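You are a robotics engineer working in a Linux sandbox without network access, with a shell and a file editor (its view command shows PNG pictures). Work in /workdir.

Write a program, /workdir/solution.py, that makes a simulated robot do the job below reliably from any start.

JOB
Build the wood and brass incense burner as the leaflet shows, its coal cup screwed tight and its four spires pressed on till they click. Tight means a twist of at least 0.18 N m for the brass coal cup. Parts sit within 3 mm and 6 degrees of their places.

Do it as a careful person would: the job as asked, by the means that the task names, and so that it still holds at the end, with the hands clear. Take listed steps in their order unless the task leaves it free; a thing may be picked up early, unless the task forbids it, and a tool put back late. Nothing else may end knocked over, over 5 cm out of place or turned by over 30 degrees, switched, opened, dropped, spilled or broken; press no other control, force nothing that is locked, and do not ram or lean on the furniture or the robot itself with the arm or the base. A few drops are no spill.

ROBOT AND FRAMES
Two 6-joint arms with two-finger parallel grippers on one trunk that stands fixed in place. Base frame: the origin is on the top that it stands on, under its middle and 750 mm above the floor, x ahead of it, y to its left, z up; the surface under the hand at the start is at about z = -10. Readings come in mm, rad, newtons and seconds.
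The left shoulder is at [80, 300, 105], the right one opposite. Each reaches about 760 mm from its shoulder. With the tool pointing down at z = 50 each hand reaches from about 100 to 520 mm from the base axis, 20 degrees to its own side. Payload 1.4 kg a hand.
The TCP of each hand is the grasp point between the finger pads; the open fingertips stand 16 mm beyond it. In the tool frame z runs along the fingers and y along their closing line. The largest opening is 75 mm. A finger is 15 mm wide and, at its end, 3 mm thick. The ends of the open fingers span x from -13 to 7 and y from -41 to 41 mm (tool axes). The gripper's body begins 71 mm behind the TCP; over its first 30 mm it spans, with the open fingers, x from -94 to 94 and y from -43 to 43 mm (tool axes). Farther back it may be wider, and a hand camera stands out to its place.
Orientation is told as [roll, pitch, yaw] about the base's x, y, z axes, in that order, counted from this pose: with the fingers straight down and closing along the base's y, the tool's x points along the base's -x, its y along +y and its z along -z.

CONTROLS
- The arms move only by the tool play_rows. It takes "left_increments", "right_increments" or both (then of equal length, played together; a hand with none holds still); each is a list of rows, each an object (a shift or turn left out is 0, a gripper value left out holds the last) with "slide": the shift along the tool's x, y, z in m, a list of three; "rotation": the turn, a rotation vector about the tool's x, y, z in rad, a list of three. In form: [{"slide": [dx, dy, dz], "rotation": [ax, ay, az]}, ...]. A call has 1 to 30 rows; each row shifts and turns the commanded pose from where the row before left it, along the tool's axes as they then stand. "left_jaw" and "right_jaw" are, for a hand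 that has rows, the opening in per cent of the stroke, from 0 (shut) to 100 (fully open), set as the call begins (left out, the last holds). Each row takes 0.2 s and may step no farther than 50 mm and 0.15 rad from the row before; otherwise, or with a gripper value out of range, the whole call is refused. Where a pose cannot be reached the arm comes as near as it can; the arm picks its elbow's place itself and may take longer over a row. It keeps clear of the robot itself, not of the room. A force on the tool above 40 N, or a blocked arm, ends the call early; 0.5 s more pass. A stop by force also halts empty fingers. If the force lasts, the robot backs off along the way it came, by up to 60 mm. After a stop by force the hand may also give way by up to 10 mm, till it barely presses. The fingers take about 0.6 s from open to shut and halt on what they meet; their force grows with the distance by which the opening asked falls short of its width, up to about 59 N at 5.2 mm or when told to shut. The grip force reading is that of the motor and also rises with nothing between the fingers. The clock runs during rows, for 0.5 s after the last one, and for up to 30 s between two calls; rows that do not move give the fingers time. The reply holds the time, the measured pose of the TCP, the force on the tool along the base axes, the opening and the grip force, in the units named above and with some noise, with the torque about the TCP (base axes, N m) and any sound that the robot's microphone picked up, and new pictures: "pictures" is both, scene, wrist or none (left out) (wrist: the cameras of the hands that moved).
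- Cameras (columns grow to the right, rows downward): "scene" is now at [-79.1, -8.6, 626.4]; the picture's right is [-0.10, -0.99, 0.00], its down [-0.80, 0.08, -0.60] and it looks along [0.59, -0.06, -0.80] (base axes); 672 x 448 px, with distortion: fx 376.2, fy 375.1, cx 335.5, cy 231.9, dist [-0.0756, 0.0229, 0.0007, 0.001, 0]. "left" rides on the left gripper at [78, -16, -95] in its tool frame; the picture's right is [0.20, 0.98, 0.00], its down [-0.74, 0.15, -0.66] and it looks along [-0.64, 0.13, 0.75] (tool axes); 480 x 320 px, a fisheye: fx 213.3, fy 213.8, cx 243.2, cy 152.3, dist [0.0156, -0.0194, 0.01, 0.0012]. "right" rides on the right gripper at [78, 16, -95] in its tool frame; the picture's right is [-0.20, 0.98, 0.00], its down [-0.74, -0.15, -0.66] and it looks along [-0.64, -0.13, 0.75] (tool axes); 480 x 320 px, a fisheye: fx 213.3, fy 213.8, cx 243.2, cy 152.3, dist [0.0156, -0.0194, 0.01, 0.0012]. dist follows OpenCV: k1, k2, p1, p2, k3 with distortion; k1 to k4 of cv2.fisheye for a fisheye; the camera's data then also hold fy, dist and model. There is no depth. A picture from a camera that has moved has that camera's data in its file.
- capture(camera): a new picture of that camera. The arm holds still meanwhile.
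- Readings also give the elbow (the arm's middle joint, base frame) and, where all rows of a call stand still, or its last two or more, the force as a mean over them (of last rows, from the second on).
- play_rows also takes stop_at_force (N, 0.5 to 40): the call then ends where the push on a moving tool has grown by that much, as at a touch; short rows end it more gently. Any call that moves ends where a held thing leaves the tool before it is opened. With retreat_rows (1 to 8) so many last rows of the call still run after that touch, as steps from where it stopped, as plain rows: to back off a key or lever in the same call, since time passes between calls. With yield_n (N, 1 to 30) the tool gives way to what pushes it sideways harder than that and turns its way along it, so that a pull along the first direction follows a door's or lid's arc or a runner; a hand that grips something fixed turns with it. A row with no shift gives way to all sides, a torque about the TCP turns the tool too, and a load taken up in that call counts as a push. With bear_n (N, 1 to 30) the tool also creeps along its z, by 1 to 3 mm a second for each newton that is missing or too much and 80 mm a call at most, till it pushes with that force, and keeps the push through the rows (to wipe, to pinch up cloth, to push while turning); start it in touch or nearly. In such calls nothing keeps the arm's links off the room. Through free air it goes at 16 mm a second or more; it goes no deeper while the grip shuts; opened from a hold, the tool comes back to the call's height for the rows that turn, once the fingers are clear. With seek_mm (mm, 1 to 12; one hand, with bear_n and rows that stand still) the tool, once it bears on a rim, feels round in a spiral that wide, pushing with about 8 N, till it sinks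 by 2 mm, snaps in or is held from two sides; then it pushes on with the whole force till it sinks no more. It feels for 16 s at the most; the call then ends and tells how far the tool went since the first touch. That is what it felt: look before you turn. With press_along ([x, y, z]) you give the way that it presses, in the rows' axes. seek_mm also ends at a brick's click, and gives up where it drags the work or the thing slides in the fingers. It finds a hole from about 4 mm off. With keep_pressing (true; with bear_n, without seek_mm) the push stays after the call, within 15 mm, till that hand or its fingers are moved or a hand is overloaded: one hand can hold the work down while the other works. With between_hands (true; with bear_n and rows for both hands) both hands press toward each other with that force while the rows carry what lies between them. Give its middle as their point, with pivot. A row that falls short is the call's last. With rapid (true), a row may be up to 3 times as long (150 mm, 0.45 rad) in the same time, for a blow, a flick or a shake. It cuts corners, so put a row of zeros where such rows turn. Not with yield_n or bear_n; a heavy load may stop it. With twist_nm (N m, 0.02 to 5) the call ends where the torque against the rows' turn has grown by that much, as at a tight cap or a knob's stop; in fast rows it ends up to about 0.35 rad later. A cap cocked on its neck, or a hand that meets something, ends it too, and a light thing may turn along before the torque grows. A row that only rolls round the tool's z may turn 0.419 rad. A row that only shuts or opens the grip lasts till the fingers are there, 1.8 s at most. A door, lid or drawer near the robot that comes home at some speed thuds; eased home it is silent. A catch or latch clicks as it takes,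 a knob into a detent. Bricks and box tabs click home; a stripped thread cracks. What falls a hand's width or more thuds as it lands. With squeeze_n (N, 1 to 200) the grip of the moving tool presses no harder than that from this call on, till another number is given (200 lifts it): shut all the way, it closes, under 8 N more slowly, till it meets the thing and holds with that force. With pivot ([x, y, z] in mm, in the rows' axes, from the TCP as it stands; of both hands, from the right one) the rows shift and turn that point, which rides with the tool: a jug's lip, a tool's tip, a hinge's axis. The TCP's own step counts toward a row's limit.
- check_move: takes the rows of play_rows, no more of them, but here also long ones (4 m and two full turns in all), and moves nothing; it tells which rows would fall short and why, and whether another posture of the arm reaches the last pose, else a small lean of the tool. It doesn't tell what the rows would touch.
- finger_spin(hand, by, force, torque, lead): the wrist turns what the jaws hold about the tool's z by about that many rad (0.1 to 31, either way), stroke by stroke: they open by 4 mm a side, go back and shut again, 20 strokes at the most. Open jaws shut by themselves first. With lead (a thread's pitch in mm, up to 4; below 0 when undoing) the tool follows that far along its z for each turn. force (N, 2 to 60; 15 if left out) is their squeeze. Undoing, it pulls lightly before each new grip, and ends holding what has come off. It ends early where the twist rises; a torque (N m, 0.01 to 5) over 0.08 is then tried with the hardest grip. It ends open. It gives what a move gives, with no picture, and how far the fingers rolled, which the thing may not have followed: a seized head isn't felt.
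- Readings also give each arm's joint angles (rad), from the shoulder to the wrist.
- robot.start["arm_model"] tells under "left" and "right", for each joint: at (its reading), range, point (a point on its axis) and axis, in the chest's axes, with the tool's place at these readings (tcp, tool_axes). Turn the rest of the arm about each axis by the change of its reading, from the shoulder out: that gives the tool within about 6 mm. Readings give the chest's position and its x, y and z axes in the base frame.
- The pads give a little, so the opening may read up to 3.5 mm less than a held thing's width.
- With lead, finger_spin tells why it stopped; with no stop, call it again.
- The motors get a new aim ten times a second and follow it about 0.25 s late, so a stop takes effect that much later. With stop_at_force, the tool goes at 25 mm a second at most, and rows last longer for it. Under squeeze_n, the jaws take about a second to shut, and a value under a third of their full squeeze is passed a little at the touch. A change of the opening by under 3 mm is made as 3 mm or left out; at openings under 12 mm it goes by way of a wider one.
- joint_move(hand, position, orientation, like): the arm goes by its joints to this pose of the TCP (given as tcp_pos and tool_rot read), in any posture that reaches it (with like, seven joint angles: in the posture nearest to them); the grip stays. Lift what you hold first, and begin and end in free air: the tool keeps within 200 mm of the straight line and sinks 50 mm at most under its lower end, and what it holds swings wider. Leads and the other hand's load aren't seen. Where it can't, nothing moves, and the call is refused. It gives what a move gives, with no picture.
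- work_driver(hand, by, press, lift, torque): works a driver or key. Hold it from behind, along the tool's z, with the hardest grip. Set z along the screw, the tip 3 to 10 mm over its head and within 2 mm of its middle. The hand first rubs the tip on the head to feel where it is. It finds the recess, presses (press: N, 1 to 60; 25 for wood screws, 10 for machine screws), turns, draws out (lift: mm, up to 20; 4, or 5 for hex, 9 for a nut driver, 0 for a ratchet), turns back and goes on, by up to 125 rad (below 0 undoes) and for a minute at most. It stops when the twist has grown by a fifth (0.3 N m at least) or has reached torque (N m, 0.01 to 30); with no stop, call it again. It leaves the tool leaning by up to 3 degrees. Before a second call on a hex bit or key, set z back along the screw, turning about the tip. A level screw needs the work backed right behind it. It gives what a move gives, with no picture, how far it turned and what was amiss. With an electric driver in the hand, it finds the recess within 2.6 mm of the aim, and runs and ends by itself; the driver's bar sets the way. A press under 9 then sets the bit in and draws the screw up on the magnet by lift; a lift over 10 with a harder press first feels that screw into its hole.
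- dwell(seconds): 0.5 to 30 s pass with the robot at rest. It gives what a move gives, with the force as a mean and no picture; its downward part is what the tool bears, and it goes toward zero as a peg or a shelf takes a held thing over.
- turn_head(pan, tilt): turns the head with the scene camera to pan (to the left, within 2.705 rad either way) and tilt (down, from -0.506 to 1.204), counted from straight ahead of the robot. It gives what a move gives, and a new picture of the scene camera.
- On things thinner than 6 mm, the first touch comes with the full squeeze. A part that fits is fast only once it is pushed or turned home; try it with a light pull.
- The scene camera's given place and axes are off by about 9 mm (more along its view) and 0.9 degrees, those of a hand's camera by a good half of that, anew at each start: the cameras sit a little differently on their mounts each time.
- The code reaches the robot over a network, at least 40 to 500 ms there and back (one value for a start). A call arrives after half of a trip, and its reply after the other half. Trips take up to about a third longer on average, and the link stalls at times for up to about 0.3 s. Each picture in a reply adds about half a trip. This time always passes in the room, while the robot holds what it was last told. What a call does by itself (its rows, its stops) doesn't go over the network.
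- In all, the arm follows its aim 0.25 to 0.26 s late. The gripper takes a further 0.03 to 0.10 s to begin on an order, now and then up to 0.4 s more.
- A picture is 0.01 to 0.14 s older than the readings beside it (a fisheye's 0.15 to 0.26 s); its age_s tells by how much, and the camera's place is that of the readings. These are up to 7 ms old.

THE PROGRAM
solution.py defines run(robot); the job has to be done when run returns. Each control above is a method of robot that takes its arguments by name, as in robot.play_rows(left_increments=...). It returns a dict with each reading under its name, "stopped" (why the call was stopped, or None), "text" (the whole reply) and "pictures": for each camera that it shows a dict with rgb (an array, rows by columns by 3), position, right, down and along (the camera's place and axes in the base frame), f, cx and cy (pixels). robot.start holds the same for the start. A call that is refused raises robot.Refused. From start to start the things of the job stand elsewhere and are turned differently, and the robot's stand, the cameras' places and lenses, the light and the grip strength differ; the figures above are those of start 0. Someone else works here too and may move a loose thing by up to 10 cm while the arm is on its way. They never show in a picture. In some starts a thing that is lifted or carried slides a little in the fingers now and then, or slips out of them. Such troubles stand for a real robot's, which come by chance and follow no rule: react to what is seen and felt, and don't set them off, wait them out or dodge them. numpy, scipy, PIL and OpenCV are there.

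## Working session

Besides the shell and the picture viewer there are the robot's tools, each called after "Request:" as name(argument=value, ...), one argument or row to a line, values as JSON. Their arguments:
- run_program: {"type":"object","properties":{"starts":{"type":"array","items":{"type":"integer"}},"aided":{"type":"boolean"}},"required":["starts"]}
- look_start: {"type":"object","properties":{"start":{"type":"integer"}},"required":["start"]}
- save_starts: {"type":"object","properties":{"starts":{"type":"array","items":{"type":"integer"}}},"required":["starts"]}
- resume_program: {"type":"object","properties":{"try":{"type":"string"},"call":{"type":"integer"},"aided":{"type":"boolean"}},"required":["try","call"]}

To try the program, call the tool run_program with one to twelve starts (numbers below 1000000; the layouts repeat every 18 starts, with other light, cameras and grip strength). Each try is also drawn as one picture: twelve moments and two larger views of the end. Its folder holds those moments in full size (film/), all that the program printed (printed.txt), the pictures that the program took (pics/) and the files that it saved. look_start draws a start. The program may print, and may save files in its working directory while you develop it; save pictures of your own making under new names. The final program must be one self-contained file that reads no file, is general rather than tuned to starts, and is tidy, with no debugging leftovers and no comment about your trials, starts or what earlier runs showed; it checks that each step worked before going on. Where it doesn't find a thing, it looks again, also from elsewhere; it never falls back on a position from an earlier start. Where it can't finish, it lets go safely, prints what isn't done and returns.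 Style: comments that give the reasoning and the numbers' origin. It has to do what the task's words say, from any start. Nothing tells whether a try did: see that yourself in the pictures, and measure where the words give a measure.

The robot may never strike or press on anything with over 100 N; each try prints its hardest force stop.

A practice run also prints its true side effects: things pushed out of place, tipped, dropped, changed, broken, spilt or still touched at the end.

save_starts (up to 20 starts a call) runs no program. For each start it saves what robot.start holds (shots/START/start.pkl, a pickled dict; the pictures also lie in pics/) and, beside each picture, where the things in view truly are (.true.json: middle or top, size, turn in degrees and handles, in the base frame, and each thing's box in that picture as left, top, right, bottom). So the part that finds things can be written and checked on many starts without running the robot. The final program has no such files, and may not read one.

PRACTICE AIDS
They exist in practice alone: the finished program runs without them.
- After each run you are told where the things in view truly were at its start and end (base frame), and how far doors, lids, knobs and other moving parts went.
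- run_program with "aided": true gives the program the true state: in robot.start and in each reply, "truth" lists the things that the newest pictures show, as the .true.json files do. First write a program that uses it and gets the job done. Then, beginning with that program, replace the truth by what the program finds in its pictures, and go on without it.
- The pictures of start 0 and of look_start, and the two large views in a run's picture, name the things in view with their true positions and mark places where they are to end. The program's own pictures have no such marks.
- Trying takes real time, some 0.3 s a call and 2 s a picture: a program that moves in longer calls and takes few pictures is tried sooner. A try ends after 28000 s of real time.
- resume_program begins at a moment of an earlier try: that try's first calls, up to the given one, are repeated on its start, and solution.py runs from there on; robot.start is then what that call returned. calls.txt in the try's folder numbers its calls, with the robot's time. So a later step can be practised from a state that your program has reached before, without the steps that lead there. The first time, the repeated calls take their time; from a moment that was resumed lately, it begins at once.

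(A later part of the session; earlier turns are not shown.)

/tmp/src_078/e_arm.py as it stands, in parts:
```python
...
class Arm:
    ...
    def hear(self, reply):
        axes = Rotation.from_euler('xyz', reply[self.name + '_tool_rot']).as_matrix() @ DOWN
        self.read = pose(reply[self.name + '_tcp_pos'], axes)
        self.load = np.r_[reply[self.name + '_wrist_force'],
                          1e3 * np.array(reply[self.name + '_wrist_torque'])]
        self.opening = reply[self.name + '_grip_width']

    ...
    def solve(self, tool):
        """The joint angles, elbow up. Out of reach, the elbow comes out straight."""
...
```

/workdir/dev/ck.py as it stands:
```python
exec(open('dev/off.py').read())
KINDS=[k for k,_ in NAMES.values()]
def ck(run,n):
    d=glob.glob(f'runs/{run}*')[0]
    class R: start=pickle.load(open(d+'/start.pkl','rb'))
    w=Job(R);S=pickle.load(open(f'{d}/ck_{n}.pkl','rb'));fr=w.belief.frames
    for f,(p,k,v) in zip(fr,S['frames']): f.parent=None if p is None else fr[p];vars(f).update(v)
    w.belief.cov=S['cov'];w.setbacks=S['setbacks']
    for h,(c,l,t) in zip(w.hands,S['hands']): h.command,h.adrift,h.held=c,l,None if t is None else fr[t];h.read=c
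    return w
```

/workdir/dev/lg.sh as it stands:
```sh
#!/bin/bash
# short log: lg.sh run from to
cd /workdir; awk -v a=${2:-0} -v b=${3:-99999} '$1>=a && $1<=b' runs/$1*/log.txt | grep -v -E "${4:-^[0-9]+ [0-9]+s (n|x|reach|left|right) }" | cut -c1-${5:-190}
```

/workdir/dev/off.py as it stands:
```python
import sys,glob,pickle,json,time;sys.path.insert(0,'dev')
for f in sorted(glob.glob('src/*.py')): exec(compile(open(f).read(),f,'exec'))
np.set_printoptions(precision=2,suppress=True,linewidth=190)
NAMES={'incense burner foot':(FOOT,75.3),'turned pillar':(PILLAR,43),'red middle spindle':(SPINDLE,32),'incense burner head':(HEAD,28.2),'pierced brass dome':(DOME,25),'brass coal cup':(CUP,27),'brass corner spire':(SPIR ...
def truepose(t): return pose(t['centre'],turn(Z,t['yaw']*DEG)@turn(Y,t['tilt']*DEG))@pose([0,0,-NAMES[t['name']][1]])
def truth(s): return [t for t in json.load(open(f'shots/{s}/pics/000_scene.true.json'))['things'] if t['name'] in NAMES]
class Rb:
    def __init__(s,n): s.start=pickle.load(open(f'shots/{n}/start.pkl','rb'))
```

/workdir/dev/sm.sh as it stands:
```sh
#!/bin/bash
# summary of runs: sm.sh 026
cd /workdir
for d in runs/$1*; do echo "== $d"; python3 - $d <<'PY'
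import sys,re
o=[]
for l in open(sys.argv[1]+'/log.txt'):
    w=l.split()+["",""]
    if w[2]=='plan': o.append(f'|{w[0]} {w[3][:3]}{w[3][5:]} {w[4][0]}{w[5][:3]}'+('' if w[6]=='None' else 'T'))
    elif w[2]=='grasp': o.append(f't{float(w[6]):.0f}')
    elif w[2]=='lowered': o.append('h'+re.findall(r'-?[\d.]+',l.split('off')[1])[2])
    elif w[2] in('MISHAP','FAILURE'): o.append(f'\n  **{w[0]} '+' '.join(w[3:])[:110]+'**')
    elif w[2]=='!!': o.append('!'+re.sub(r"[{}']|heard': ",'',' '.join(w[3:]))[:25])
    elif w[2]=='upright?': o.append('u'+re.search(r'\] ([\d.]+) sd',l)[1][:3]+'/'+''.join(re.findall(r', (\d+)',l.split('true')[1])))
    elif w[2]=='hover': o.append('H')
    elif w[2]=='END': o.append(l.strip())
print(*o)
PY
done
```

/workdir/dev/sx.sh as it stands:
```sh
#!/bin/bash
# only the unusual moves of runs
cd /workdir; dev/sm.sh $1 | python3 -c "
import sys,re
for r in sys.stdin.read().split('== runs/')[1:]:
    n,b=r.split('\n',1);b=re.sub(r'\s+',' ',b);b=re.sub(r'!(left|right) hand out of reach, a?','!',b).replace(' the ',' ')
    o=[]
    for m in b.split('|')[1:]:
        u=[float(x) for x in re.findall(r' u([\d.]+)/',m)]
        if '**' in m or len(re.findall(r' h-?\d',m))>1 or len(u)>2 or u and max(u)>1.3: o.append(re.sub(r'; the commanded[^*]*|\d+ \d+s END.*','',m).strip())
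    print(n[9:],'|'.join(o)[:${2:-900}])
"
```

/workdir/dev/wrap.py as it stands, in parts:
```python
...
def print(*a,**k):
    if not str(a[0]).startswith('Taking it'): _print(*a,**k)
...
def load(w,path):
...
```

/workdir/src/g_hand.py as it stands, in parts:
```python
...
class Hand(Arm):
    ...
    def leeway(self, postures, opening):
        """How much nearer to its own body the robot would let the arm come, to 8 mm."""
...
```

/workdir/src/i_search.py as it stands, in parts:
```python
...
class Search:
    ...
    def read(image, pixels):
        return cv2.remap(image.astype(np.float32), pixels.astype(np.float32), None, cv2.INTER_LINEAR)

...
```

Request:
run_program(
  starts=[125,133,137,138,139,140,142,143,144,145,146,150],
  aided=true,
)

```text
start 125: the program ran to its end; ended at 1082 s after 748 calls; force stops 0; side effects: none; picture: runs/080_start125/film.png
truly, at the start (base frame, mm): incense burner foot middle [297.0, -208.0, 71.0], turned -71.0 degrees; turned pillar middle [238.0, 104.0, 48.0], turned -83.0 degrees; turned pillar middle [245.0, 52.0, 48.0], turned -83.0 degrees; turned pillar middle [186.0, 97.0, 48.0], turned -83.0 degrees; turned pillar middle [193.0, 46.0, 48.0], turned -83.0 degrees; red middle spindle middle [454.0, -124.0, 28.0], turned -35.0 degrees; incense burner head middle [382.0, -391.0, 24.0], turned -68.0 degrees; pierced brass dome middle [107.0, -117.0, 21.0], turned 35.0 degrees; brass coal cup middle [155.0, -542.0, 23.0], turned -77.0 degrees; brass corner spire middle [461.0, 73.0, 3.0], turned 91.0 degrees; brass corner spire middle [246.0, -54.0, 3.0], turned -131.0 degrees; brass corner spire middle [151.0, -41.0, 3.0], turned 79.0 degrees; brass corner spire middle [337.0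, -73.0, 3.0], turned -13.0 degrees; pillar holder middle [215.0, 75.0, 6.0], turned -83.0 degrees; leaflet middle [600.0, -7.0, 128.0], turned -88.0 degrees; tin of brass polish middle [593.0, -599.0, 10.0], turned -80.0 degrees
truly, at the end (base frame, mm): incense burner foot middle [296.0, -207.0, 71.0], turned -73.0 degrees; turned pillar middle [333.0, -228.0, 81.0], turned -176.0 degrees; turned pillar middle [316.0, -170.0, 81.0], turned -74.0 degrees; turned pillar middle [275.0, -244.0, 81.0], turned -106.0 degrees; turned pillar middle [258.0, -187.0, 81.0], turned -164.0 degrees; red middle spindle middle [296.0, -208.0, 81.0], turned -33.0 degrees; incense burner head middle [295.0, -208.0, 141.0], turned 16.0 degrees; pierced brass dome middle [296.0, -208.0, 207.0], turned -69.0 degrees; brass coal cup middle [296.0, -207.0, 162.0], turned -33.0 degrees; brass corner spire middle [230.0, -172.0, 178.0], turned 106.0 degrees; brass corner spire middle [331.0, -143.0, 178.0], turned 93.0 degrees; brass corner spire middle [259.0, -273.0, 178.0], turned 167.0 degrees; brass corner spire middle [360.0, -244.0, 178.0], turned -131.0 degrees
BUILT

start 133: the program ran to its end; ended at 1454 s after 923 calls; force stops 0; side effects: none; picture: runs/080_start133/film.png
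truly, at the start (base frame, mm): incense burner foot middle [309.0, -425.0, 68.0], turned -23.0 degrees; turned pillar middle [241.0, 85.0, 44.0], turned -63.0 degrees; turned pillar middle [264.0, 38.0, 44.0], turned -63.0 degrees; turned pillar middle [195.0, 61.0, 44.0], turned -63.0 degrees; turned pillar middle [218.0, 15.0, 44.0], turned -63.0 degrees; red middle spindle middle [154.0, -85.0, 24.0], turned -151.0 degrees; incense burner head middle [304.0, -158.0, 20.0], turned 137.0 degrees; pierced brass dome middle [48.0, -482.0, 17.0], turned -51.0 degrees; brass coal cup middle [135.0, -183.0, 19.0], turned 142.0 degrees; brass corner spire middle [400.0, 98.0, 0.0], turned 31.0 degrees; brass corner spire middle [60.0, -108.0, 0.0], turned -82.0 degrees; brass corner spire middle [345.0, 90.0, 0.0], turned 77.0 degrees; brass corner spire middle [71.0, 46.0, 0.0], turned -79.0 degrees; leaflet middle [569.0, -118.0, 125.0], turned -92.0 degrees; pillar holder middle [229.0, 50.0, 2.0], turned -63.0 degrees; tin of brass polish middle [563.0, -580.0, 6.0], turned -78.0 degrees
truly, at the end (base frame, mm): incense burner foot middle [308.0, -427.0, 68.0], turned -25.0 degrees; turned pillar middle [348.0, -412.0, 78.0], turned -130.0 degrees; turned pillar middle [268.0, -441.0, 78.0], turned -130.0 degrees; turned pillar middle [293.0, -387.0, 78.0], turned 169.0 degrees; red middle spindle middle [308.0, -427.0, 78.0], turned 131.0 degrees; incense burner head middle [308.0, -427.0, 138.0], turned 64.0 degrees; pierced brass dome middle [307.0, -426.0, 204.0], turned 58.0 degrees; brass coal cup middle [308.0, -427.0, 159.0], turned 50.0 degrees; brass corner spire middle [332.0, -497.0, 175.0], turned 68.0 degrees; brass corner spire middle [238.0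, -452.0, 175.0], turned 111.0 degrees; brass corner spire middle [283.0, -357.0, 175.0], turned 97.0 degrees; brass corner spire middle [378.0, -403.0, 175.0], turned 137.0 degrees
BUILT

start 137: the program ran to its end; ended at 1160 s after 745 calls; force stops 0; side effects: none; picture: runs/080_start137/film.png
truly, at the start (base frame, mm): incense burner foot middle [330.0, -54.0, 71.0], turned -92.0 degrees; turned pillar middle [411.0, 221.0, 47.0], turned -95.0 degrees; turned pillar middle [407.0, 169.0, 47.0], turned -95.0 degrees; turned pillar middle [360.0, 226.0, 47.0], turned -95.0 degrees; turned pillar middle [355.0, 174.0, 47.0], turned -95.0 degrees; red middle spindle middle [405.0, 72.0, 27.0], turned 114.0 degrees; incense burner head middle [290.0, -259.0, 23.0], turned 165.0 degrees; pierced brass dome middle [424.0, -299.0, 20.0], turned 14.0 degrees; brass coal cup middle [556.0, -406.0, 22.0], turned 88.0 degrees; brass corner spire middle [504.0, 188.0, 3.0], turned 94.0 degrees; brass corner spire middle [133.0, 163.0, 3.0], turned 171.0 degrees; brass corner spire middle [191.0, 4.0, 3.0], turned -21.0 degrees; brass corner spire middle [459.0, 32.0, 3.0], turned 5.0 degrees; pillar holder middle [383.0, 197.0, 5.0], turned -95.0 degrees; tin of brass polish middle [679.0, -486.0, 9.0], turned -79.0 degrees; leaflet middle [685.0, 72.0, 128.0], turned -95.0 degrees
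truly, at the end (base frame, mm): incense burner foot middle [331.0, -57.0, 71.0], turned -93.0 degrees; turned pillar middle [359.0, -88.0, 81.0], turned -124.0 degrees; turned pillar middle [299.0, -85.0, 81.0], turned 177.0 degrees; turned pillar middle [302.0, -25.0, 81.0], turned -138.0 degrees; turned pillar middle [362.0, -28.0, 81.0], turned -124.0 degrees; red middle spindle middle [330.0, -57.0, 81.0], turned 110.0 degrees; incense burner head middle [330.0, -57.0, 141.0], turned 176.0 degrees; pierced brass dome middle [330.0, -57.0, 207.0], turned 55.0 degrees; brass coal cup middle [331.0, -57.0, 162.0], turned 70.0 degrees; brass corner spire middle [379.0, -113.0, 178.0], turned 114.0 degrees; brass corner spire middle [274.0, -106.0, 178.0], turned -144.0 degrees; brass corner spire middle [282.0, -1.0, 178.0], turned 129.0 degrees; brass corner spire middle [386.0, -8.0, 178.0], turned 132.0 degrees
BUILT

start 138: the program ran to its end; ended at 1287 s after 780 calls; force stops 0; side effects: none; picture: runs/080_start138/film.png
truly, at the start (base frame, mm): incense burner foot middle [323.0, -90.0, 70.0], turned -40.0 degrees; turned pillar middle [289.0, 120.0, 46.0], turned -75.0 degrees; turned pillar middle [303.0, 70.0, 46.0], turned -75.0 degrees; turned pillar middle [239.0, 107.0, 46.0], turned -75.0 degrees; turned pillar middle [252.0, 57.0, 46.0], turned -75.0 degrees; red middle spindle middle [542.0, 37.0, 26.0], turned 15.0 degrees; incense burner head middle [430.0, -285.0, 22.0], turned 104.0 degrees; pierced brass dome middle [210.0, -510.0, 19.0], turned 173.0 degrees; brass coal cup middle [298.0, -312.0, 21.0], turned -178.0 degrees; brass corner spire middle [198.0, 217.0, 2.0], turned 6.0 degrees; brass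 corner spire middle [221.0, 273.0, 2.0], turned 111.0 degrees; brass corner spire middle [391.0, 25.0, 2.0], turned 142.0 degrees; brass corner spire middle [454.0, -74.0, 2.0], turned -132.0 degrees; pillar holder middle [271.0, 88.0, 4.0], turned -75.0 degrees; leaflet middle [702.0, -33.0, 127.0], turned -94.0 degrees; tin of brass polish middle [662.0, -574.0, 8.0], turned -82.0 degrees
truly, at the end (base frame, mm): incense burner foot middle [317.0, -91.0, 70.0], turned -44.0 degrees; turned pillar middle [360.0, -91.0, 80.0], turned -149.0 degrees; turned pillar middle [317.0, -49.0, 80.0], turned -45.0 degrees; turned pillar middle [318.0, -133.0, 80.0], turned -59.0 degrees; turned pillar middle [275.0, -92.0, 80.0], turned -134.0 degrees; red middle spindle middle [318.0, -91.0, 80.0], turned -13.0 degrees; incense burner head middle [318.0, -91.0, 140.0], turned 45.0 degrees; pierced brass dome middle [317.0, -92.0, 206.0], turned -81.0 degrees; brass coal cup middle [317.0, -91.0, 161.0], turned 134.0 degrees; brass corner spire middle [317.0, -17.0, 177.0], turned 137.0 degrees; brass corner spire middle [244.0, -92.0, 177.0], turned 122.0 degrees; brass corner spire middle [318.0, -165.0, 177.0], turned -144.0 degrees; brass corner spire middle [392.0, -91.0, 177.0], turned 111.0 degrees
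BUILT

start 139: the program ran to its end; ended at 1107 s after 746 calls; force stops 0; side effects: none; picture: runs/080_start139/film.png
truly, at the start (base frame, mm): incense burner foot middle [318.0, -120.0, 75.0], turned 89.0 degrees; turned pillar middle [390.0, 105.0, 52.0], turned -102.0 degrees; turned pillar middle [379.0, 54.0, 52.0], turned -102.0 degrees; turned pillar middle [339.0, 116.0, 52.0], turned -102.0 degrees; turned pillar middle [328.0, 65.0, 52.0], turned -102.0 degrees; red middle spindle middle [206.0, 294.0, 32.0], turned -27.0 degrees; incense burner head middle [249.0, -355.0, 28.0], turned 78.0 degrees; pierced brass dome middle [381.0, -395.0, 25.0], turned 0.0 degrees; brass coal cup middle [396.0, -297.0, 27.0], turned 6.0 degrees; brass corner spire middle [244.0, 192.0, 7.0], turned 0.0 degrees; brass corner spire middle [307.0, 224.0, 7.0], turned 53.0 degrees; brass corner spire middle [454.0, 96.0, 7.0], turned 130.0 degrees; brass corner spire middle [135.0, -26.0, 7.0], turned 89.0 degrees; pillar holder middle [359.0, 85.0, 10.0], turned -102.0 degrees; leaflet middle [638.0, 37.0, 132.0], turned -84.0 degrees; tin of brass polish middle [649.0, -583.0, 14.0], turned -80.0 degrees
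truly, at the end (base frame, mm): incense burner foot middle [318.0, -123.0, 75.0], turned 88.0 degrees; turned pillar middle [289.0, -92.0, 85.0], turned -125.0 degrees; turned pillar middle [287.0, -152.0, 85.0], turned -123.0 degrees; red middle spindle middle [318.0, -122.0, 85.0], turned -85.0 degrees; incense burner head middle [318.0, -123.0, 145.0], turned 177.0 degrees; pierced brass dome middle [317.0, -123.0, 211.0], turned 85.0 degrees; brass coal cup middle [318.0, -123.0, 166.0], turned -26.0 degrees; brass corner spire middle [268.0, -67.0, 182.0], turned 116.0 degrees; brass corner spire middle [373.0, -73.0, 182.0], turned 94.0 degrees; brass corner spire middle [263.0, -172.0, 182.0], turned 176.0 degrees; brass corner spire middle [368.0, -178.0, 182.0], turned -153.0 degrees
BUILT

start 140: the program ran to its end; ended at 1374 s after 766 calls; force stops 0; side effects: none; picture: runs/080_start140/film.png
truly, at the start (base frame, mm): incense burner foot middle [399.0, 91.0, 73.0], turned 2.0 degrees; turned pillar middle [250.0, 219.0, 50.0], turned -97.0 degrees; turned pillar middle [243.0, 168.0, 50.0], turned -97.0 degrees; turned pillar middle [198.0, 226.0, 50.0], turned -97.0 degrees; turned pillar middle [192.0, 174.0, 50.0], turned -97.0 degrees; red middle spindle middle [394.0, -47.0, 30.0], turned 172.0 degrees; incense burner head middle [260.0, -188.0, 26.0], turned 93.0 degrees; pierced brass dome middle [191.0, 12.0, 23.0], turned -178.0 degrees; brass coal cup middle [125.0, -199.0, 25.0], turned -115.0 degrees; brass corner spire middle [290.0, 59.0, 5.0], turned 104.0 degrees; brass corner spire middle [411.0, 246.0, 5.0], turned 90.0 degrees; brass corner spire middle [404.0, 379.0, 5.0], turned 145.0 degrees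; brass corner spire middle [111.0, 181.0, 5.0], turned -123.0 degrees; pillar holder middle [221.0, 197.0, 8.0], turned -97.0 degrees; leaflet middle [638.0, 177.0, 131.0], turned -99.0 degrees; tin of brass polish middle [660.0, -398.0, 12.0], turned -81.0 degrees
truly, at the end (base frame, mm): incense burner foot middle [398.0, 92.0, 73.0], turned -1.0 degrees; turned pillar middle [368.0, 63.0, 84.0], turned -106.0 degrees; turned pillar middle [369.0, 122.0, 84.0], turned -136.0 degrees; red middle spindle middle [398.0, 92.0, 84.0], turned -174.0 degrees; incense burner head middle [398.0, 92.0, 144.0], turned 88.0 degrees; pierced brass dome middle [399.0, 92.0, 210.0], turned -150.0 degrees; brass coal cup middle [398.0, 92.0, 165.0], turned -85.0 degrees; brass corner spire middle [449.0, 37.0, 180.0], turned -111.0 degrees; brass corner spire middle [344.0, 41.0, 180.0], turned 137.0 degrees; brass corner spire middle [348.0, 146.0, 180.0], turned 108.0 degrees; brass corner spire middle [453.0, 142.0, 180.0], turned -179.0 degrees
BUILT

start 142: the program ran to its end; ended at 1066 s after 727 calls; force stops 0; side effects: none; picture: runs/080_start142/film.png
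truly, at the start (base frame, mm): incense burner foot middle [212.0, -26.0, 71.0], turned 105.0 degrees; turned pillar middle [293.0, 155.0, 47.0], turned -96.0 degrees; turned pillar middle [288.0, 103.0, 47.0], turned -96.0 degrees; turned pillar middle [242.0, 161.0, 47.0], turned -96.0 degrees; turned pillar middle [236.0, 109.0, 47.0], turned -96.0 degrees; red middle spindle middle [486.0, 29.0, 27.0], turned 23.0 degrees; incense burner head middle [365.0, -227.0, 23.0], turned -172.0 degrees; pierced brass dome middle [372.0, -86.0, 20.0], turned -49.0 degrees; brass coal cup middle [498.0, -182.0, 22.0], turned -129.0 degrees; brass corner spire middle [301.0, 307.0, 3.0], turned -144.0 degrees; brass corner spire middle [396.0, 99.0, 3.0], turned 118.0 degrees; brass corner spire middle [271.0, 400.0, 3.0], turned -114.0 degrees; brass corner spire middle [450.0, 100.0, 3.0], turned -150.0 degrees; pillar holder middle [265.0, 132.0, 5.0], turned -96.0 degrees; tin of brass polish middle [664.0, -529.0, 9.0], turned -83.0 degrees; leaflet middle [676.0, 13.0, 128.0], turned -94.0 degrees
truly, at the end (base frame, mm): incense burner foot middle [212.0, -26.0, 71.0], turned 105.0 degrees; turned pillar middle [175.0, -4.0, 81.0], turned -106.0 degrees; turned pillar middle [190.0, -63.0, 81.0], turned -106.0 degrees; turned pillar middle [234.0, 10.0, 81.0], turned -121.0 degrees; incense burner head middle [212.0, -26.0, 141.0], turned -166.0 degrees; pierced brass dome middle [211.0, -27.0, 207.0], turned -35.0 degrees; brass coal cup middle [212.0, -26.0, 162.0], turned -161.0 degrees; brass corner spire middle [250.0, 37.0, 178.0], turned 130.0 degrees; brass corner spire middle [173.0, -90.0, 178.0], turned -149.0 degrees; brass corner spire middle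 [148.0, 12.0, 178.0], turned 136.0 degrees; brass corner spire middle [275.0, -64.0, 178.0], turned -77.0 degrees
BUILT

start 143: the program ran to its end; ended at 1034 s after 722 calls; force stops 0; side effects: none; picture: runs/080_start143/film.png
truly, at the start (base frame, mm): incense burner foot middle [297.0, -208.0, 67.0], turned -71.0 degrees; turned pillar middle [238.0, 104.0, 43.0], turned -83.0 degrees; turned pillar middle [245.0, 52.0, 43.0], turned -83.0 degrees; turned pillar middle [186.0, 97.0, 43.0], turned -83.0 degrees; turned pillar middle [193.0, 46.0, 43.0], turned -83.0 degrees; red middle spindle middle [454.0, -124.0, 23.0], turned -35.0 degrees; incense burner head middle [382.0, -391.0, 19.0], turned -68.0 degrees; pierced brass dome middle [107.0, -117.0, 16.0], turned 35.0 degrees; brass coal cup middle [155.0, -542.0, 18.0], turned -77.0 degrees; brass corner spire middle [461.0, 73.0, -1.0], turned 91.0 degrees; brass corner spire middle [246.0, -54.0, -1.0], turned -131.0 degrees; brass corner spire middle [151.0, -41.0, -1.0], turned 79.0 degrees; brass corner spire middle [337.0, -73.0, -1.0], turned -13.0 degrees; pillar holder middle [215.0, 75.0, 1.0], turned -83.0 degrees; leaflet middle [600.0, -7.0, 124.0], turned -88.0 degrees; tin of brass polish middle [593.0, -599.0, 5.0], turned -80.0 degrees
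truly, at the end (base frame, mm): incense burner foot middle [296.0, -207.0, 67.0], turned -73.0 degrees; turned pillar middle [333.0, -228.0, 77.0], turned -180.0 degrees; turned pillar middle [316.0, -170.0, 77.0], turned -74.0 degrees; turned pillar middle [275.0, -244.0, 77.0], turned -105.0 degrees; turned pillar middle [259.0, -187.0, 77.0], turned -179.0 degrees; red middle spindle middle [295.0, -207.0, 77.0], turned -34.0 degrees; incense burner head middle [296.0, -207.0, 137.0], turned 15.0 degrees; pierced brass dome middle [295.0, -207.0, 203.0], turned -69.0 degrees; brass coal cup middle [296.0, -207.0, 158.0], turned -31.0 degrees; brass corner spire middle [360.0, -244.0, 174.0], turned -122.0 degrees; brass corner spire middle [231.0, -170.0, 174.0], turned 117.0 degrees; brass corner spire middle [259.0, -272.0, 174.0], turned 150.0 degrees; brass corner spire middle [333.0, -143.0, 174.0], turned 180.0 degrees
BUILT

start 144: the program ran to its end; ended at 1286 s after 765 calls; force stops 0; side effects: none; picture: runs/080_start144/film.png
truly, at the start (base frame, mm): incense burner foot middle [413.0, -102.0, 65.0], turned -170.0 degrees; turned pillar middle [277.0, 87.0, 42.0], turned -111.0 degrees; turned pillar middle [258.0, 39.0, 42.0], turned -111.0 degrees; turned pillar middle [229.0, 106.0, 42.0], turned -111.0 degrees; turned pillar middle [210.0, 58.0, 42.0], turned -111.0 degrees; red middle spindle middle [366.0, 84.0, 22.0], turned -139.0 degrees; incense burner head middle [461.0, -376.0, 18.0], turned 179.0 degrees; pierced brass dome middle [296.0, -210.0, 15.0], turned -116.0 degrees; brass coal cup middle [469.0, -571.0, 17.0], turned -158.0 degrees; brass corner spire middle [430.0, 195.0, -2.0], turned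 36.0 degrees; brass corner spire middle [381.0, 141.0, -2.0], turned -1.0 degrees; brass corner spire middle [352.0, 25.0, -2.0], turned 36.0 degrees; brass corner spire middle [261.0, -52.0, -2.0], turned -51.0 degrees; pillar holder middle [244.0, 73.0, 0.0], turned -111.0 degrees; leaflet middle [639.0, -33.0, 123.0], turned -94.0 degrees; tin of brass polish middle [703.0, -534.0, 4.0], turned -75.0 degrees
truly, at the end (base frame, mm): incense burner foot middle [421.0, -157.0, 65.0], turned -170.0 degrees; turned pillar middle [386.0, -132.0, 76.0], turned 174.0 degrees; turned pillar middle [446.0, -122.0, 76.0], turned -126.0 degrees; turned pillar middle [396.0, -191.0, 76.0], turned -126.0 degrees; turned pillar middle [455.0, -182.0, 76.0], turned 174.0 degrees; red middle spindle middle [420.0, -157.0, 76.0], turned -177.0 degrees; incense burner head middle [421.0, -157.0, 136.0], turned -82.0 degrees; pierced brass dome middle [421.0, -157.0, 202.0], turned -94.0 degrees; brass coal cup middle [421.0, -157.0, 157.0], turned -149.0 degrees; brass corner spire middle [465.0, -97.0, 172.0], turned 129.0 degrees; brass corner spire middle [480.0, -201.0, 172.0], turned 85.0 degrees; brass corner spire middle [361.0, -112.0, 172.0], turned 129.0 degrees; brass corner spire middle [376.0, -216.0, 172.0], turned -171.0 degrees
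BUILT

start 145: the program ran to its end; ended at 1106 s after 717 calls; force stops 0; side effects: none; picture: runs/080_start145/film.png
truly, at the start (base frame, mm): incense burner foot middle [307.0, -35.0, 74.0], turned 91.0 degrees; turned pillar middle [306.0, 137.0, 51.0], turned -78.0 degrees; turned pillar middle [317.0, 86.0, 51.0], turned -78.0 degrees; turned pillar middle [255.0, 126.0, 51.0], turned -78.0 degrees; turned pillar middle [266.0, 75.0, 51.0], turned -78.0 degrees; red middle spindle middle [104.0, 71.0, 31.0], turned 111.0 degrees; incense burner head middle [442.0, -320.0, 27.0], turned -3.0 degrees; pierced brass dome middle [493.0, -525.0, 24.0], turned -141.0 degrees; brass coal cup middle [266.0, -187.0, 26.0], turned -79.0 degrees; brass corner spire middle [454.0, -11.0, 7.0], turned 112.0 degrees; brass corner spire middle [445.0, 286.0, 7.0], turned 168.0 degrees; brass corner spire middle [412.0, 60.0, 7.0], turned 70.0 degrees; brass corner spire middle [476.0, 75.0, 7.0], turned 28.0 degrees; pillar holder middle [286.0, 106.0, 9.0], turned -78.0 degrees; leaflet middle [625.0, 195.0, 132.0], turned -90.0 degrees; tin of brass polish middle [723.0, -473.0, 13.0], turned -75.0 degrees
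truly, at the end (base frame, mm): incense burner foot middle [308.0, -36.0, 74.0], turned 90.0 degrees; turned pillar middle [338.0, -7.0, 85.0], turned -125.0 degrees; turned pillar middle [277.0, -66.0, 85.0], turned -76.0 degrees; turned pillar middle [278.0, -6.0, 85.0], turned -77.0 degrees; red middle spindle middle [307.0, -37.0, 85.0], turned 67.0 degrees; incense burner head middle [308.0, -36.0, 145.0], turned -1.0 degrees; pierced brass dome middle [308.0, -37.0, 211.0], turned -66.0 degrees; brass coal cup middle [308.0, -36.0, 166.0], turned -170.0 degrees; brass corner spire middle [254.0, -88.0, 181.0], turned 179.0 degrees; brass corner spire middle [257.0, 17.0, 181.0], turned 177.0 degrees; brass corner spire middle [359.0, -90.0, 181.0], turned 126.0 degrees; brass corner spire middle [362.0, 15.0, 181.0], turned 146.0 degrees
BUILT

start 146: the program ran to its end; ended at 1099 s after 689 calls; force stops 0; side effects: none; picture: runs/080_start146/film.png
truly, at the start (base frame, mm): incense burner foot middle [428.0, -143.0, 74.0], turned 141.0 degrees; turned pillar middle [362.0, 153.0, 50.0], turned -120.0 degrees; turned pillar middle [336.0, 108.0, 50.0], turned -120.0 degrees; turned pillar middle [317.0, 179.0, 50.0], turned -120.0 degrees; turned pillar middle [291.0, 134.0, 50.0], turned -120.0 degrees; red middle spindle middle [429.0, 222.0, 30.0], turned 26.0 degrees; incense burner head middle [223.0, -119.0, 26.0], turned -140.0 degrees; pierced brass dome middle [355.0, -340.0, 23.0], turned 133.0 degrees; brass coal cup middle [496.0, -365.0, 25.0], turned 179.0 degrees; brass corner spire middle [116.0, 221.0, 6.0], turned -45.0 degrees; brass corner spire middle [182.0, 229.0, 6.0], turned -96.0 degrees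; brass corner spire middle [309.0, 40.0, 6.0], turned 145.0 degrees; brass corner spire middle [207.0, 99.0, 6.0], turned 38.0 degrees; pillar holder middle [327.0, 144.0, 8.0], turned -120.0 degrees; leaflet middle [599.0, 186.0, 131.0], turned -90.0 degrees; tin of brass polish middle [705.0, -492.0, 12.0], turned -77.0 degrees
truly, at the end (base frame, mm): incense burner foot middle [429.0, -143.0, 74.0], turned 141.0 degrees; turned pillar middle [426.0, -101.0, 84.0], turned -144.0 degrees; turned pillar middle [472.0, -139.0, 84.0], turned 171.0 degrees; turned pillar middle [387.0, -147.0, 84.0], turned -175.0 degrees; turned pillar middle [434.0, -185.0, 84.0], turned -100.0 degrees; red middle spindle middle [429.0, -143.0, 84.0], turned -10.0 degrees; incense burner head middle [430.0, -143.0, 144.0], turned 140.0 degrees; pierced brass dome middle [429.0, -142.0, 210.0], turned 153.0 degrees; brass coal cup middle [429.0, -143.0, 165.0], turned 127.0 degrees; brass corner spire middle [504.0, -137.0, 181.0], turned -130.0 degrees; brass corner spire middle [424.0, -69.0, 181.0], turned 140.0 degrees; brass corner spire middle [436.0, -217.0, 181.0], turned -166.0 degrees; brass corner spire middle [356.0, -149.0, 181.0], turned 125.0 degrees
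BUILT

start 150: the program ran to its end; ended at 1514 s after 918 calls; force stops 0; side effects: none; picture: runs/080_start150/film.png
truly, at the start (base frame, mm): incense burner foot middle [202.0, -214.0, 67.0], turned 9.0 degrees; turned pillar middle [285.0, -26.0, 44.0], turned -126.0 degrees; turned pillar middle [255.0, -68.0, 44.0], turned -126.0 degrees; turned pillar middle [243.0, 5.0, 44.0], turned -126.0 degrees; turned pillar middle [213.0, -37.0, 44.0], turned -126.0 degrees; red middle spindle middle [244.0, 178.0, 23.0], turned 57.0 degrees; incense burner head middle [219.0, -447.0, 20.0], turned 48.0 degrees; pierced brass dome middle [388.0, -369.0, 17.0], turned 91.0 degrees; brass coal cup middle [378.0, -598.0, 19.0], turned -150.0 degrees; brass corner spire middle [395.0, 8.0, -1.0], turned -96.0 degrees; brass corner spire middle [351.0, -289.0, -1.0], turned 31.0 degrees; brass corner spire middle [365.0, -193.0, -1.0], turned 103.0 degrees; brass corner spire middle [52.0, 80.0, -1.0], turned -15.0 degrees; leaflet middle [654.0, -87.0, 124.0], turned -100.0 degrees; pillar holder middle [249.0, -31.0, 2.0], turned -126.0 degrees; spindle middle [436.0, 728.0, 41.0], turned -93.0 degrees
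truly, at the end (base frame, mm): incense burner foot middle [210.0, -204.0, 67.0], turned -18.0 degrees; turned pillar middle [248.0, -186.0, 77.0], turned -168.0 degrees; turned pillar middle [191.0, -167.0, 77.0], turned -155.0 degrees; turned pillar middle [172.0, -223.0, 77.0], turned -139.0 degrees; red middle spindle middle [210.0, -204.0, 77.0], turned -39.0 degrees; incense burner head middle [210.0, -205.0, 137.0], turned 160.0 degrees; pierced brass dome middle [210.0, -205.0, 203.0], turned 129.0 degrees; brass coal cup middle [210.0, -204.0, 158.0], turned 170.0 degrees; brass corner spire middle [143.0, -236.0, 174.0], turned 132.0 degrees; brass corner spire middle [178.0, -138.0, 174.0], turned 86.0 degrees; brass corner spire middle [277.0, -173.0, 174.0], turned 55.0 degrees; brass corner spire middle [241.0, -272.0, 174.0], turned 101.0 degrees
BUILT
```

```bash
cd /workdir && dev/sx.sh 080 900; cat runs/080_start150/screw.txt | cut -c1-260; dev/lg.sh 080_start150 0 9999 | grep -E "TRUE.*foot|plan cup|plan head|plan spire" | cut -c1-100 | head -30
```

```text
125 420 spi1 r1.9 t77 h6. h1.4|500 spi0 l2.3 t103 h4.7 h2.1 t30 !snap|584 spi2 r2.4 t77 h6. h1.9 t30 !snap|646 spi3 l5.1T **651 spire is not where it was **
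133 204 pil1 r0.2 t24 h11.1 h11.1 h11. h11.3 h11. h0.6 u0.6/2 u0.1/1|316 hea r0.3 **319 head is not where it was ** H
137 
138 171 pil2 r0.1 t24 h11.1 h0.7 u0.4/0|501 spi0 l1.6 t90 h6.2 h2.7 t30 !snap
139 415 spi0 l1.2 t90 h6.6 h7.8 h2.7 t30 !snap|695 dom r0.0 t35 !stopped: stopped in row 7 **707 right arm stopped: stopped in row 7 (right hand): held thing left tool; commanded pose is now **
140 138 pil2 l0.2 t24 h10.8 h0.9 u0.3/0|521 spi0 l2.2 **529 spire needs another grip **
142 205 hea r0.2 t32 h10.3 h1.6|568 spi3 r2.9 t51 h4.4 h2. !snap|623 spi2 r4.1 **627 spire is not where it was **
143 
144 242 cup r1.1 t38 h11. h4.1
145 132 pil3 r0.0 t24 h11.4 h1.2 u0.4/0
146 610 spi0 r8.2 **612 spire needs another grip **
150 110 pil2 r1.6 t14 h9.5 h1.3 u0.8/1 u0.1/0|216 hea r3.5T t31 !stopped: stopped in row 7 **229 right arm stopped: stopped in row 7 (right hand): held thing left tool; commanded pose is now **|267 cup r2.2 t38 h3.6 !**468 right arm stopped: row 7 (row 7: arm would meet robot's body; short by 4.0 mm and 0.017 rad) ** t58 !stopped: stopped in row 1 **488 left arm stopped: stopped in row 10 (left hand): arm was blocked; commanded pose is now measur** t48|513 spi0 r2.8 **525 right hand met something on its way **|614 spi3 l3.1 **619 spire needs another grip **|774 spi1 l1.6 t91 h6.5 h7.8 h2.3 t30 !snap
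10:70,142 10:50,187 10:20,164 0:30,-8
10:40,171 10:90,102 10:30,84 10:-10,91 10:-80,151 0:-50,-11
10:90,68 10:130,118 12:70,184 12:40,194 12:20,199 0:30,-21
10:40,101 10:120,149 11:50,226 11:100,256 11:20,287 0:-30,7
11:30,218 11:20,189 10:70,246 10:60,176 10:70,169 0:-110,-18
10:100,87 11:100,26 11:80,143 11:60,127 11:60,207 0:10,-66
10:50,155 10:50,163 10:110,198 11:10,157 11:60,263 0:-10,-20
11:80,169 10:120,40 11:40,119 11:90,180 11:50,257 0:-50,-29
10:0,145 10:10,133 10:50,158 10:80,242 10:10,263 0:-50,28
10:40,113 10:90,71 10:110,172 11:0,168 11:100,274 0:-20,-84
11:70,141 11:90,200 11:40,141 10:100,205 11:60,199 0:-90,-103
11:30,151 11:100,-1 11:40,178 11:120,175 11:30,196 0:60,-156
11:100,156 11:40,138 11:10,154 11:60,170 10:90,85 0:-10,-74
10:110,134 11:90,71 11:70,144 11:60,155 10:0,120 0:80,2
10:-10,112 10:70,160 10:100,155 11:100,178 11:80,151 0:0,-124
11:70,86 11:110,131 11:60,173 11:50,111 11:90,145 0:-80,-60
10:70,89 10:120,93 11:70,100 11:100,175 11:90,220 0:10,-45
11:180,204 14:220,238 16:390,249 10:320,672 21:460,642 10:400,584 24:550,862 26:800,1033 0:-20,98
216 329s plan head right 3.52 [305. 175. 0.] 0.37
234 366s plan head right 3.9 None 0.05
267 416s plan cup right 2.25 None 0.08
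458 740s TRUE foot(202,-217,67 y10 t0)
469 762s TRUE foot(199,-217,67 y7 t0) head(199,-217,137 y-174 t0)
486 796s TRUE foot(198,-210,67 y-1 t0) pill(169,-179,77 y-137 t0) pill(168,-239,77 y-122 t0) spin(19
505 830s TRUE foot(211,-206,67 y-16 t0) pill(248,-186,77 y-166 t0) pill(190,-169,77 y-152 t0) pill(1
513 850s plan spire0 right 2.87 None 0.41
527 879s plan spire0 left 2.81 None 0.41
577 958s plan spire0 right 3.58 None 0.09
614 1017s plan spire3 left 3.11 None 0.25
620 1032s plan spire3 left 1.53 None 0.3
658 1089s plan spire3 left 3.78 None 0.07
700 1153s plan spire2 left 3.84 None 0.15
739 1221s plan spire1 right 5.47 [183.5 105. 7.3] 1.46
774 1289s plan spire1 left 1.61 None 0.12
```

```bash
cd /workdir && dev/lg.sh 080_start150 455 527 "^[0-9]+ [0-9]+s (n|x) " 170; cat > dev/t4.py <<'EOF'
exec(open('dev/ck.py').read())
w=ck('080_start150',267);rec=pickle.load(open('runs/080_start150/rec.pkl','rb'))
for n in list(range(458,470))+list(range(478,489))+list(range(497,512)):
    name,kw,r=rec[n]
    if name!='play_rows': continue
    h=w.hands['right_increments' in kw];h.hear(r);q=h.solve(h.read)
    print(n,h.name[0],len(kw[h.name+'_increments']),q,h.read[:3,3].round(),h.leeway(q,h.opening).round(),h.opening,h.load.round())
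EOF
python3 dev/t4.py
```

```text
458 740s TRUE foot(202,-217,67 y10 t0)
459 742s TRUE pill(226,-183,77 y-140 t0)
463 748s   pic107 r: head+71(0.8,-0.4)
463 748s reach 0 [-0.6 0.3 0.6] push [-0. -0.1 -0.1]
468 758s !! {'right hand out of reach, approached as far as the arm can': "row 7 (row 7: the arm would meet the robot's body; short by 4.0 mm and 0.017 rad)"}
468 758s TRUE pill(233,-243,77 y-173 t0) pill(174,-251,77 y-113 t0) spin(200,-216,77 y-13 t0) cup(200,-217,158 y-149 t0)
468 758s MISHAP the right arm stopped: row 7 (row 7: the arm would meet the robot's body; short by 4.0 mm and 0.017 rad)
469 762s TRUE foot(199,-217,67 y7 t0) head(199,-217,137 y-174 t0)
472 766s   pic108 r: head+87(2.8,-0.7) cup+63(0.2,0.1)
472 766s DISENGAGE
473 768s ADVANCE coal cup
473 768s sits cup True [ 0.1 -0. -0. ] 0.21
478 781s   pic109 l: head+90(0.4,-0.8) cup+47(0.3,-0.3)
480 784s   pic110 l: head+75(1.8,1.4) cup+73(0.2,-0.2)
482 786s   pic111 l: head+76(0.3,0.4) cup+68(0.0,0.0)
483 788s reach 1 [0.4 0.2 1.8] push [ 0.1 -0.3 -0.1]
484 790s grasp left cup tilt 57.6 push [ 0.4 -0.4 -1.6] tz -13 -10 F [ 0.5 0.6 -0.6] w 53.8
486 796s TRUE foot(198,-210,67 y-1 t0) pill(169,-179,77 y-137 t0) pill(168,-239,77 y-122 t0) spin(199,-209,77 y-22 t0) head(199,-210,137 y178 t0) cup(198,-210,158 y-160 t
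487 801s TRUE pill(230,-181,77 y-153 t0)
488 804s !! {'stopped': 'stopped in row 10 (left hand): the arm was blocked; the commanded pose is now the measured one', 'stopped in row 10 (left hand)': 'the arm was bl
488 804s TRUE pill(172,-181,77 y-138 t0) spin(200,-212,77 y-23 t0)
488 804s MISHAP the left arm stopped: stopped in row 10 (left hand): the arm was blocked; the commanded pose is now the measured one
491 808s   pic112 l: head-23 cup+64(2.8,-0.9) pilla0+95(2.0,1.9)
491 808s DISENGAGE
493 812s ADVANCE coal cup
493 812s sits cup True [ 0. 0. -0.3] 0.92
496 815s   pic113 l: head+89(2.4,-2.5) cup-43
498 817s   pic114 l: head+74(2.3,-0.0) cup+55(0.3,-0.2)
500 819s   pic115 l: head+70(0.4,0.2) cup-39
502 822s reach 2 [-0.7 0.4 0.7] push [ 0.2 -0. -0.4]
503 825s grasp left cup tilt 47.62 push [ 0.4 -0.4 -1.9] tz -49 20 F [ 0.8 -1.2 0.1] w 53.0
505 830s TRUE foot(211,-206,67 y-16 t0) pill(248,-186,77 y-166 t0) pill(190,-169,77 y-152 t0) pill(173,-227,77 y-137 t0) spin(211,-206,77 y-37 t0) head(211,-206,137 y163 
508 844s TRUE pill(172,-224,77 y-139 t0)
512 850s   pic116 l: head-15 cup-20
513 850s   pic117 s: foot+53(11.3,1.0) head+67(0.2,0.1)
513 850s ADVANCE spire
513 850s plan spire0 right 2.87 None 0.41
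519 868s   pic118 r: spire0+85(1.6,0.9)
521 870s   pic119 r: spire0+91(0.8,0.3)
523 872s   pic120 r: spire0+75(0.4,-0.0)
525 875s MISHAP the right hand met something on its way
525 875s DISENGAGE
527 879s ADVANCE spire
527 879s plan spire0 left 2.81 None 0.41
458 r 3 [ 0.86 -0.75  2.14  1.24 -0.45 -0.68] [ 198. -214.  180.] 41.0 53.0 [   2.    0.   11. -180.  290.  100.]
459 r 3 [ 0.96 -0.62  2.07  1.4  -0.6  -1.13] [ 198. -212.  179.] 44.0 53.0 [  3.  -1.  11. -60. 330.  90.]
460 r 6 [ 0.95 -0.62  2.07  1.4  -0.61 -1.14] [ 200. -213.  182.] 44.0 53.0 [  -2.    2.    1.  100. -260.   10.]
461 r 1 [ 0.95 -0.62  2.07  1.4  -0.61 -1.14] [ 199. -213.  182.] 44.0 75.0 [ -1.   0.  -0.  10. -30.  60.]
462 r 15 [ 0.12 -0.64  2.08  1.39  0.61  1.08] [ 202. -220.  180.] 42.0 75.0 [ -1.   0.  -0. -20. -20.   0.]
464 r 5 [ 0.12 -0.64  2.08  1.39  0.61  1.08] [ 201. -220.  180.] 42.0 53.0 [  -1.   -1.   -0.  150. -210.   40.]
465 r 8 [ 0.23 -0.77  2.14  1.24  0.44  0.64] [ 199. -219.  179.] 16.0 53.0 [  2.  -1.   9.  70.  70. 180.]
466 r 4 [ 0.27 -0.79  2.16  1.21  0.37  0.52] [ 198. -220.  179.] 9.0 53.0 [  2.   1.  12. -30. 130. 220.]
467 r 2 [ 0.33 -0.82  2.17  1.19  0.29  0.39] [ 197. -219.  179.] 4.0 53.0 [  2.  -4.  13. 390. -80. 390.]
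468 r 7 [ 0.38 -0.83  2.18  1.18  0.23  0.31] [ 194. -219.  176.] 2.0 53.0 [  2.  -2.  19. 340. -40. 310.]
469 r 16 [ 0.39 -0.84  2.17  1.16  0.21  0.28] [ 198. -218.  181.] 4.0 53.0 [  0.   0.   4.  60. 230.  30.]
479 l 6 [-1.51  0.42  1.25  0.59  0.66  0.52] [ 179. -215.  213.] 28.0 72.5 [ 0. -1.  1. 30. 10. 20.]
481 l 4 [-1.48  0.45  1.28  0.53  0.65  0.5 ] [ 190. -222.  194.] 34.0 72.5 [ -0.   5.  -2.   0. -10.   0.]
483 l 1 [-1.48  0.45  1.28  0.53  0.65  0.5 ] [ 189. -222.  195.] 34.0 72.5 [  0.   1.  -0. -10.  10. -30.]
484 l 7 [-1.48  0.45  1.28  0.53  0.65  0.51] [ 189. -222.  195.] 34.0 53.8 [ -0.  -1.   1. 140.  80. -10.]
485 l 5 [-1.48  0.45  1.28  0.53  0.65  0.51] [ 189. -222.  195.] 34.0 53.8 [ -0.   1.   1. 110. 130. -70.]
486 l 19 [-1.42  0.33  1.48  0.34  0.37  0.27] [ 189. -216.  192.] 44.0 53.0 [ -1.   0.  12.  70. 190. 320.]
487 l 20 [-1.4   0.32  1.52  0.32  0.27  0.21] [ 187. -214.  180.] 44.0 53.0 [ -2.  -1.  20. -80. -70. 460.]
488 l 10 [-1.38  0.29  1.54  0.25  0.22  0.15] [ 191. -219.  196.] 44.0 53.0 [   0.   -1.    0.  -60. -320.  -70.]
497 l 4 [-1.38  0.38  1.24  0.62  0.21  0.19] [ 186. -210.  219.] 44.0 73.0 [  1.  -2.   0. -20.  10.  30.]
499 l 4 [-1.36  0.39  1.27  0.58  0.19  0.17] [ 192. -215.  205.] 44.0 73.0 [  0.   0.   0. -10.  10.  30.]
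501 l 1 [-1.37  0.4   1.28  0.56  0.18  0.16] [ 192. -218.  198.] 44.0 73.0 [ -0.  -2.   1.  30.  50. -10.]
502 l 1 [-1.36  0.4   1.28  0.56  0.18  0.16] [ 193. -217.  197.] 44.0 73.0 [  0.   0.  -0. -10.  10. -10.]
503 l 7 [-1.36  0.41  1.27  0.58  0.18  0.16] [ 193. -217.  197.] 44.0 53.0 [  -1.    1.   -0. -210. -130.   20.]
504 l 5 [-1.36  0.41  1.27  0.58  0.18  0.16] [ 193. -217.  197.] 44.0 53.0 [ -2.   2.  -1. -50. -60. 100.]
505 l 17 [-1.29  0.41  1.27  0.6  -0.06 -0.05] [ 200. -210.  193.] 44.0 53.0 [  -1.    4.    8. -360.  -30.  400.]
506 l 22 [-1.27  0.43  1.26  0.63 -0.12 -0.1 ] [ 198. -208.  181.] 44.0 53.0 [  1.  -5.  26. 240. 160. 550.]
507 l 2 [-1.26  0.44  1.24  0.64 -0.19 -0.16] [ 200. -208.  180.] 44.0 53.0 [ -1.  -1.  25. -10.  10. 800.]
508 l 30 [-1.25  0.42  1.23  0.64 -0.2  -0.18] [ 201. -210.  196.] 44.0 53.0 [  2.  -5.   6. 230. 280.  90.]
509 l 10 [-1.25  0.42  1.24  0.63 -0.2  -0.18] [ 202. -211.  197.] 44.0 53.0 [  3.   0.   2. 270. 150. -20.]
510 l 3 [-1.26  0.42  1.24  0.62 -0.2  -0.18] [ 200. -212.  197.] 44.0 73.0 [  1.   0.   1.  90. -30.   0.]
511 l 7 [-1.25  0.4   1.12  0.75 -0.22 -0.19] [ 196. -200.  235.] 44.0 73.0 [ 1. -1. -0.  0. 10. 30.]
```

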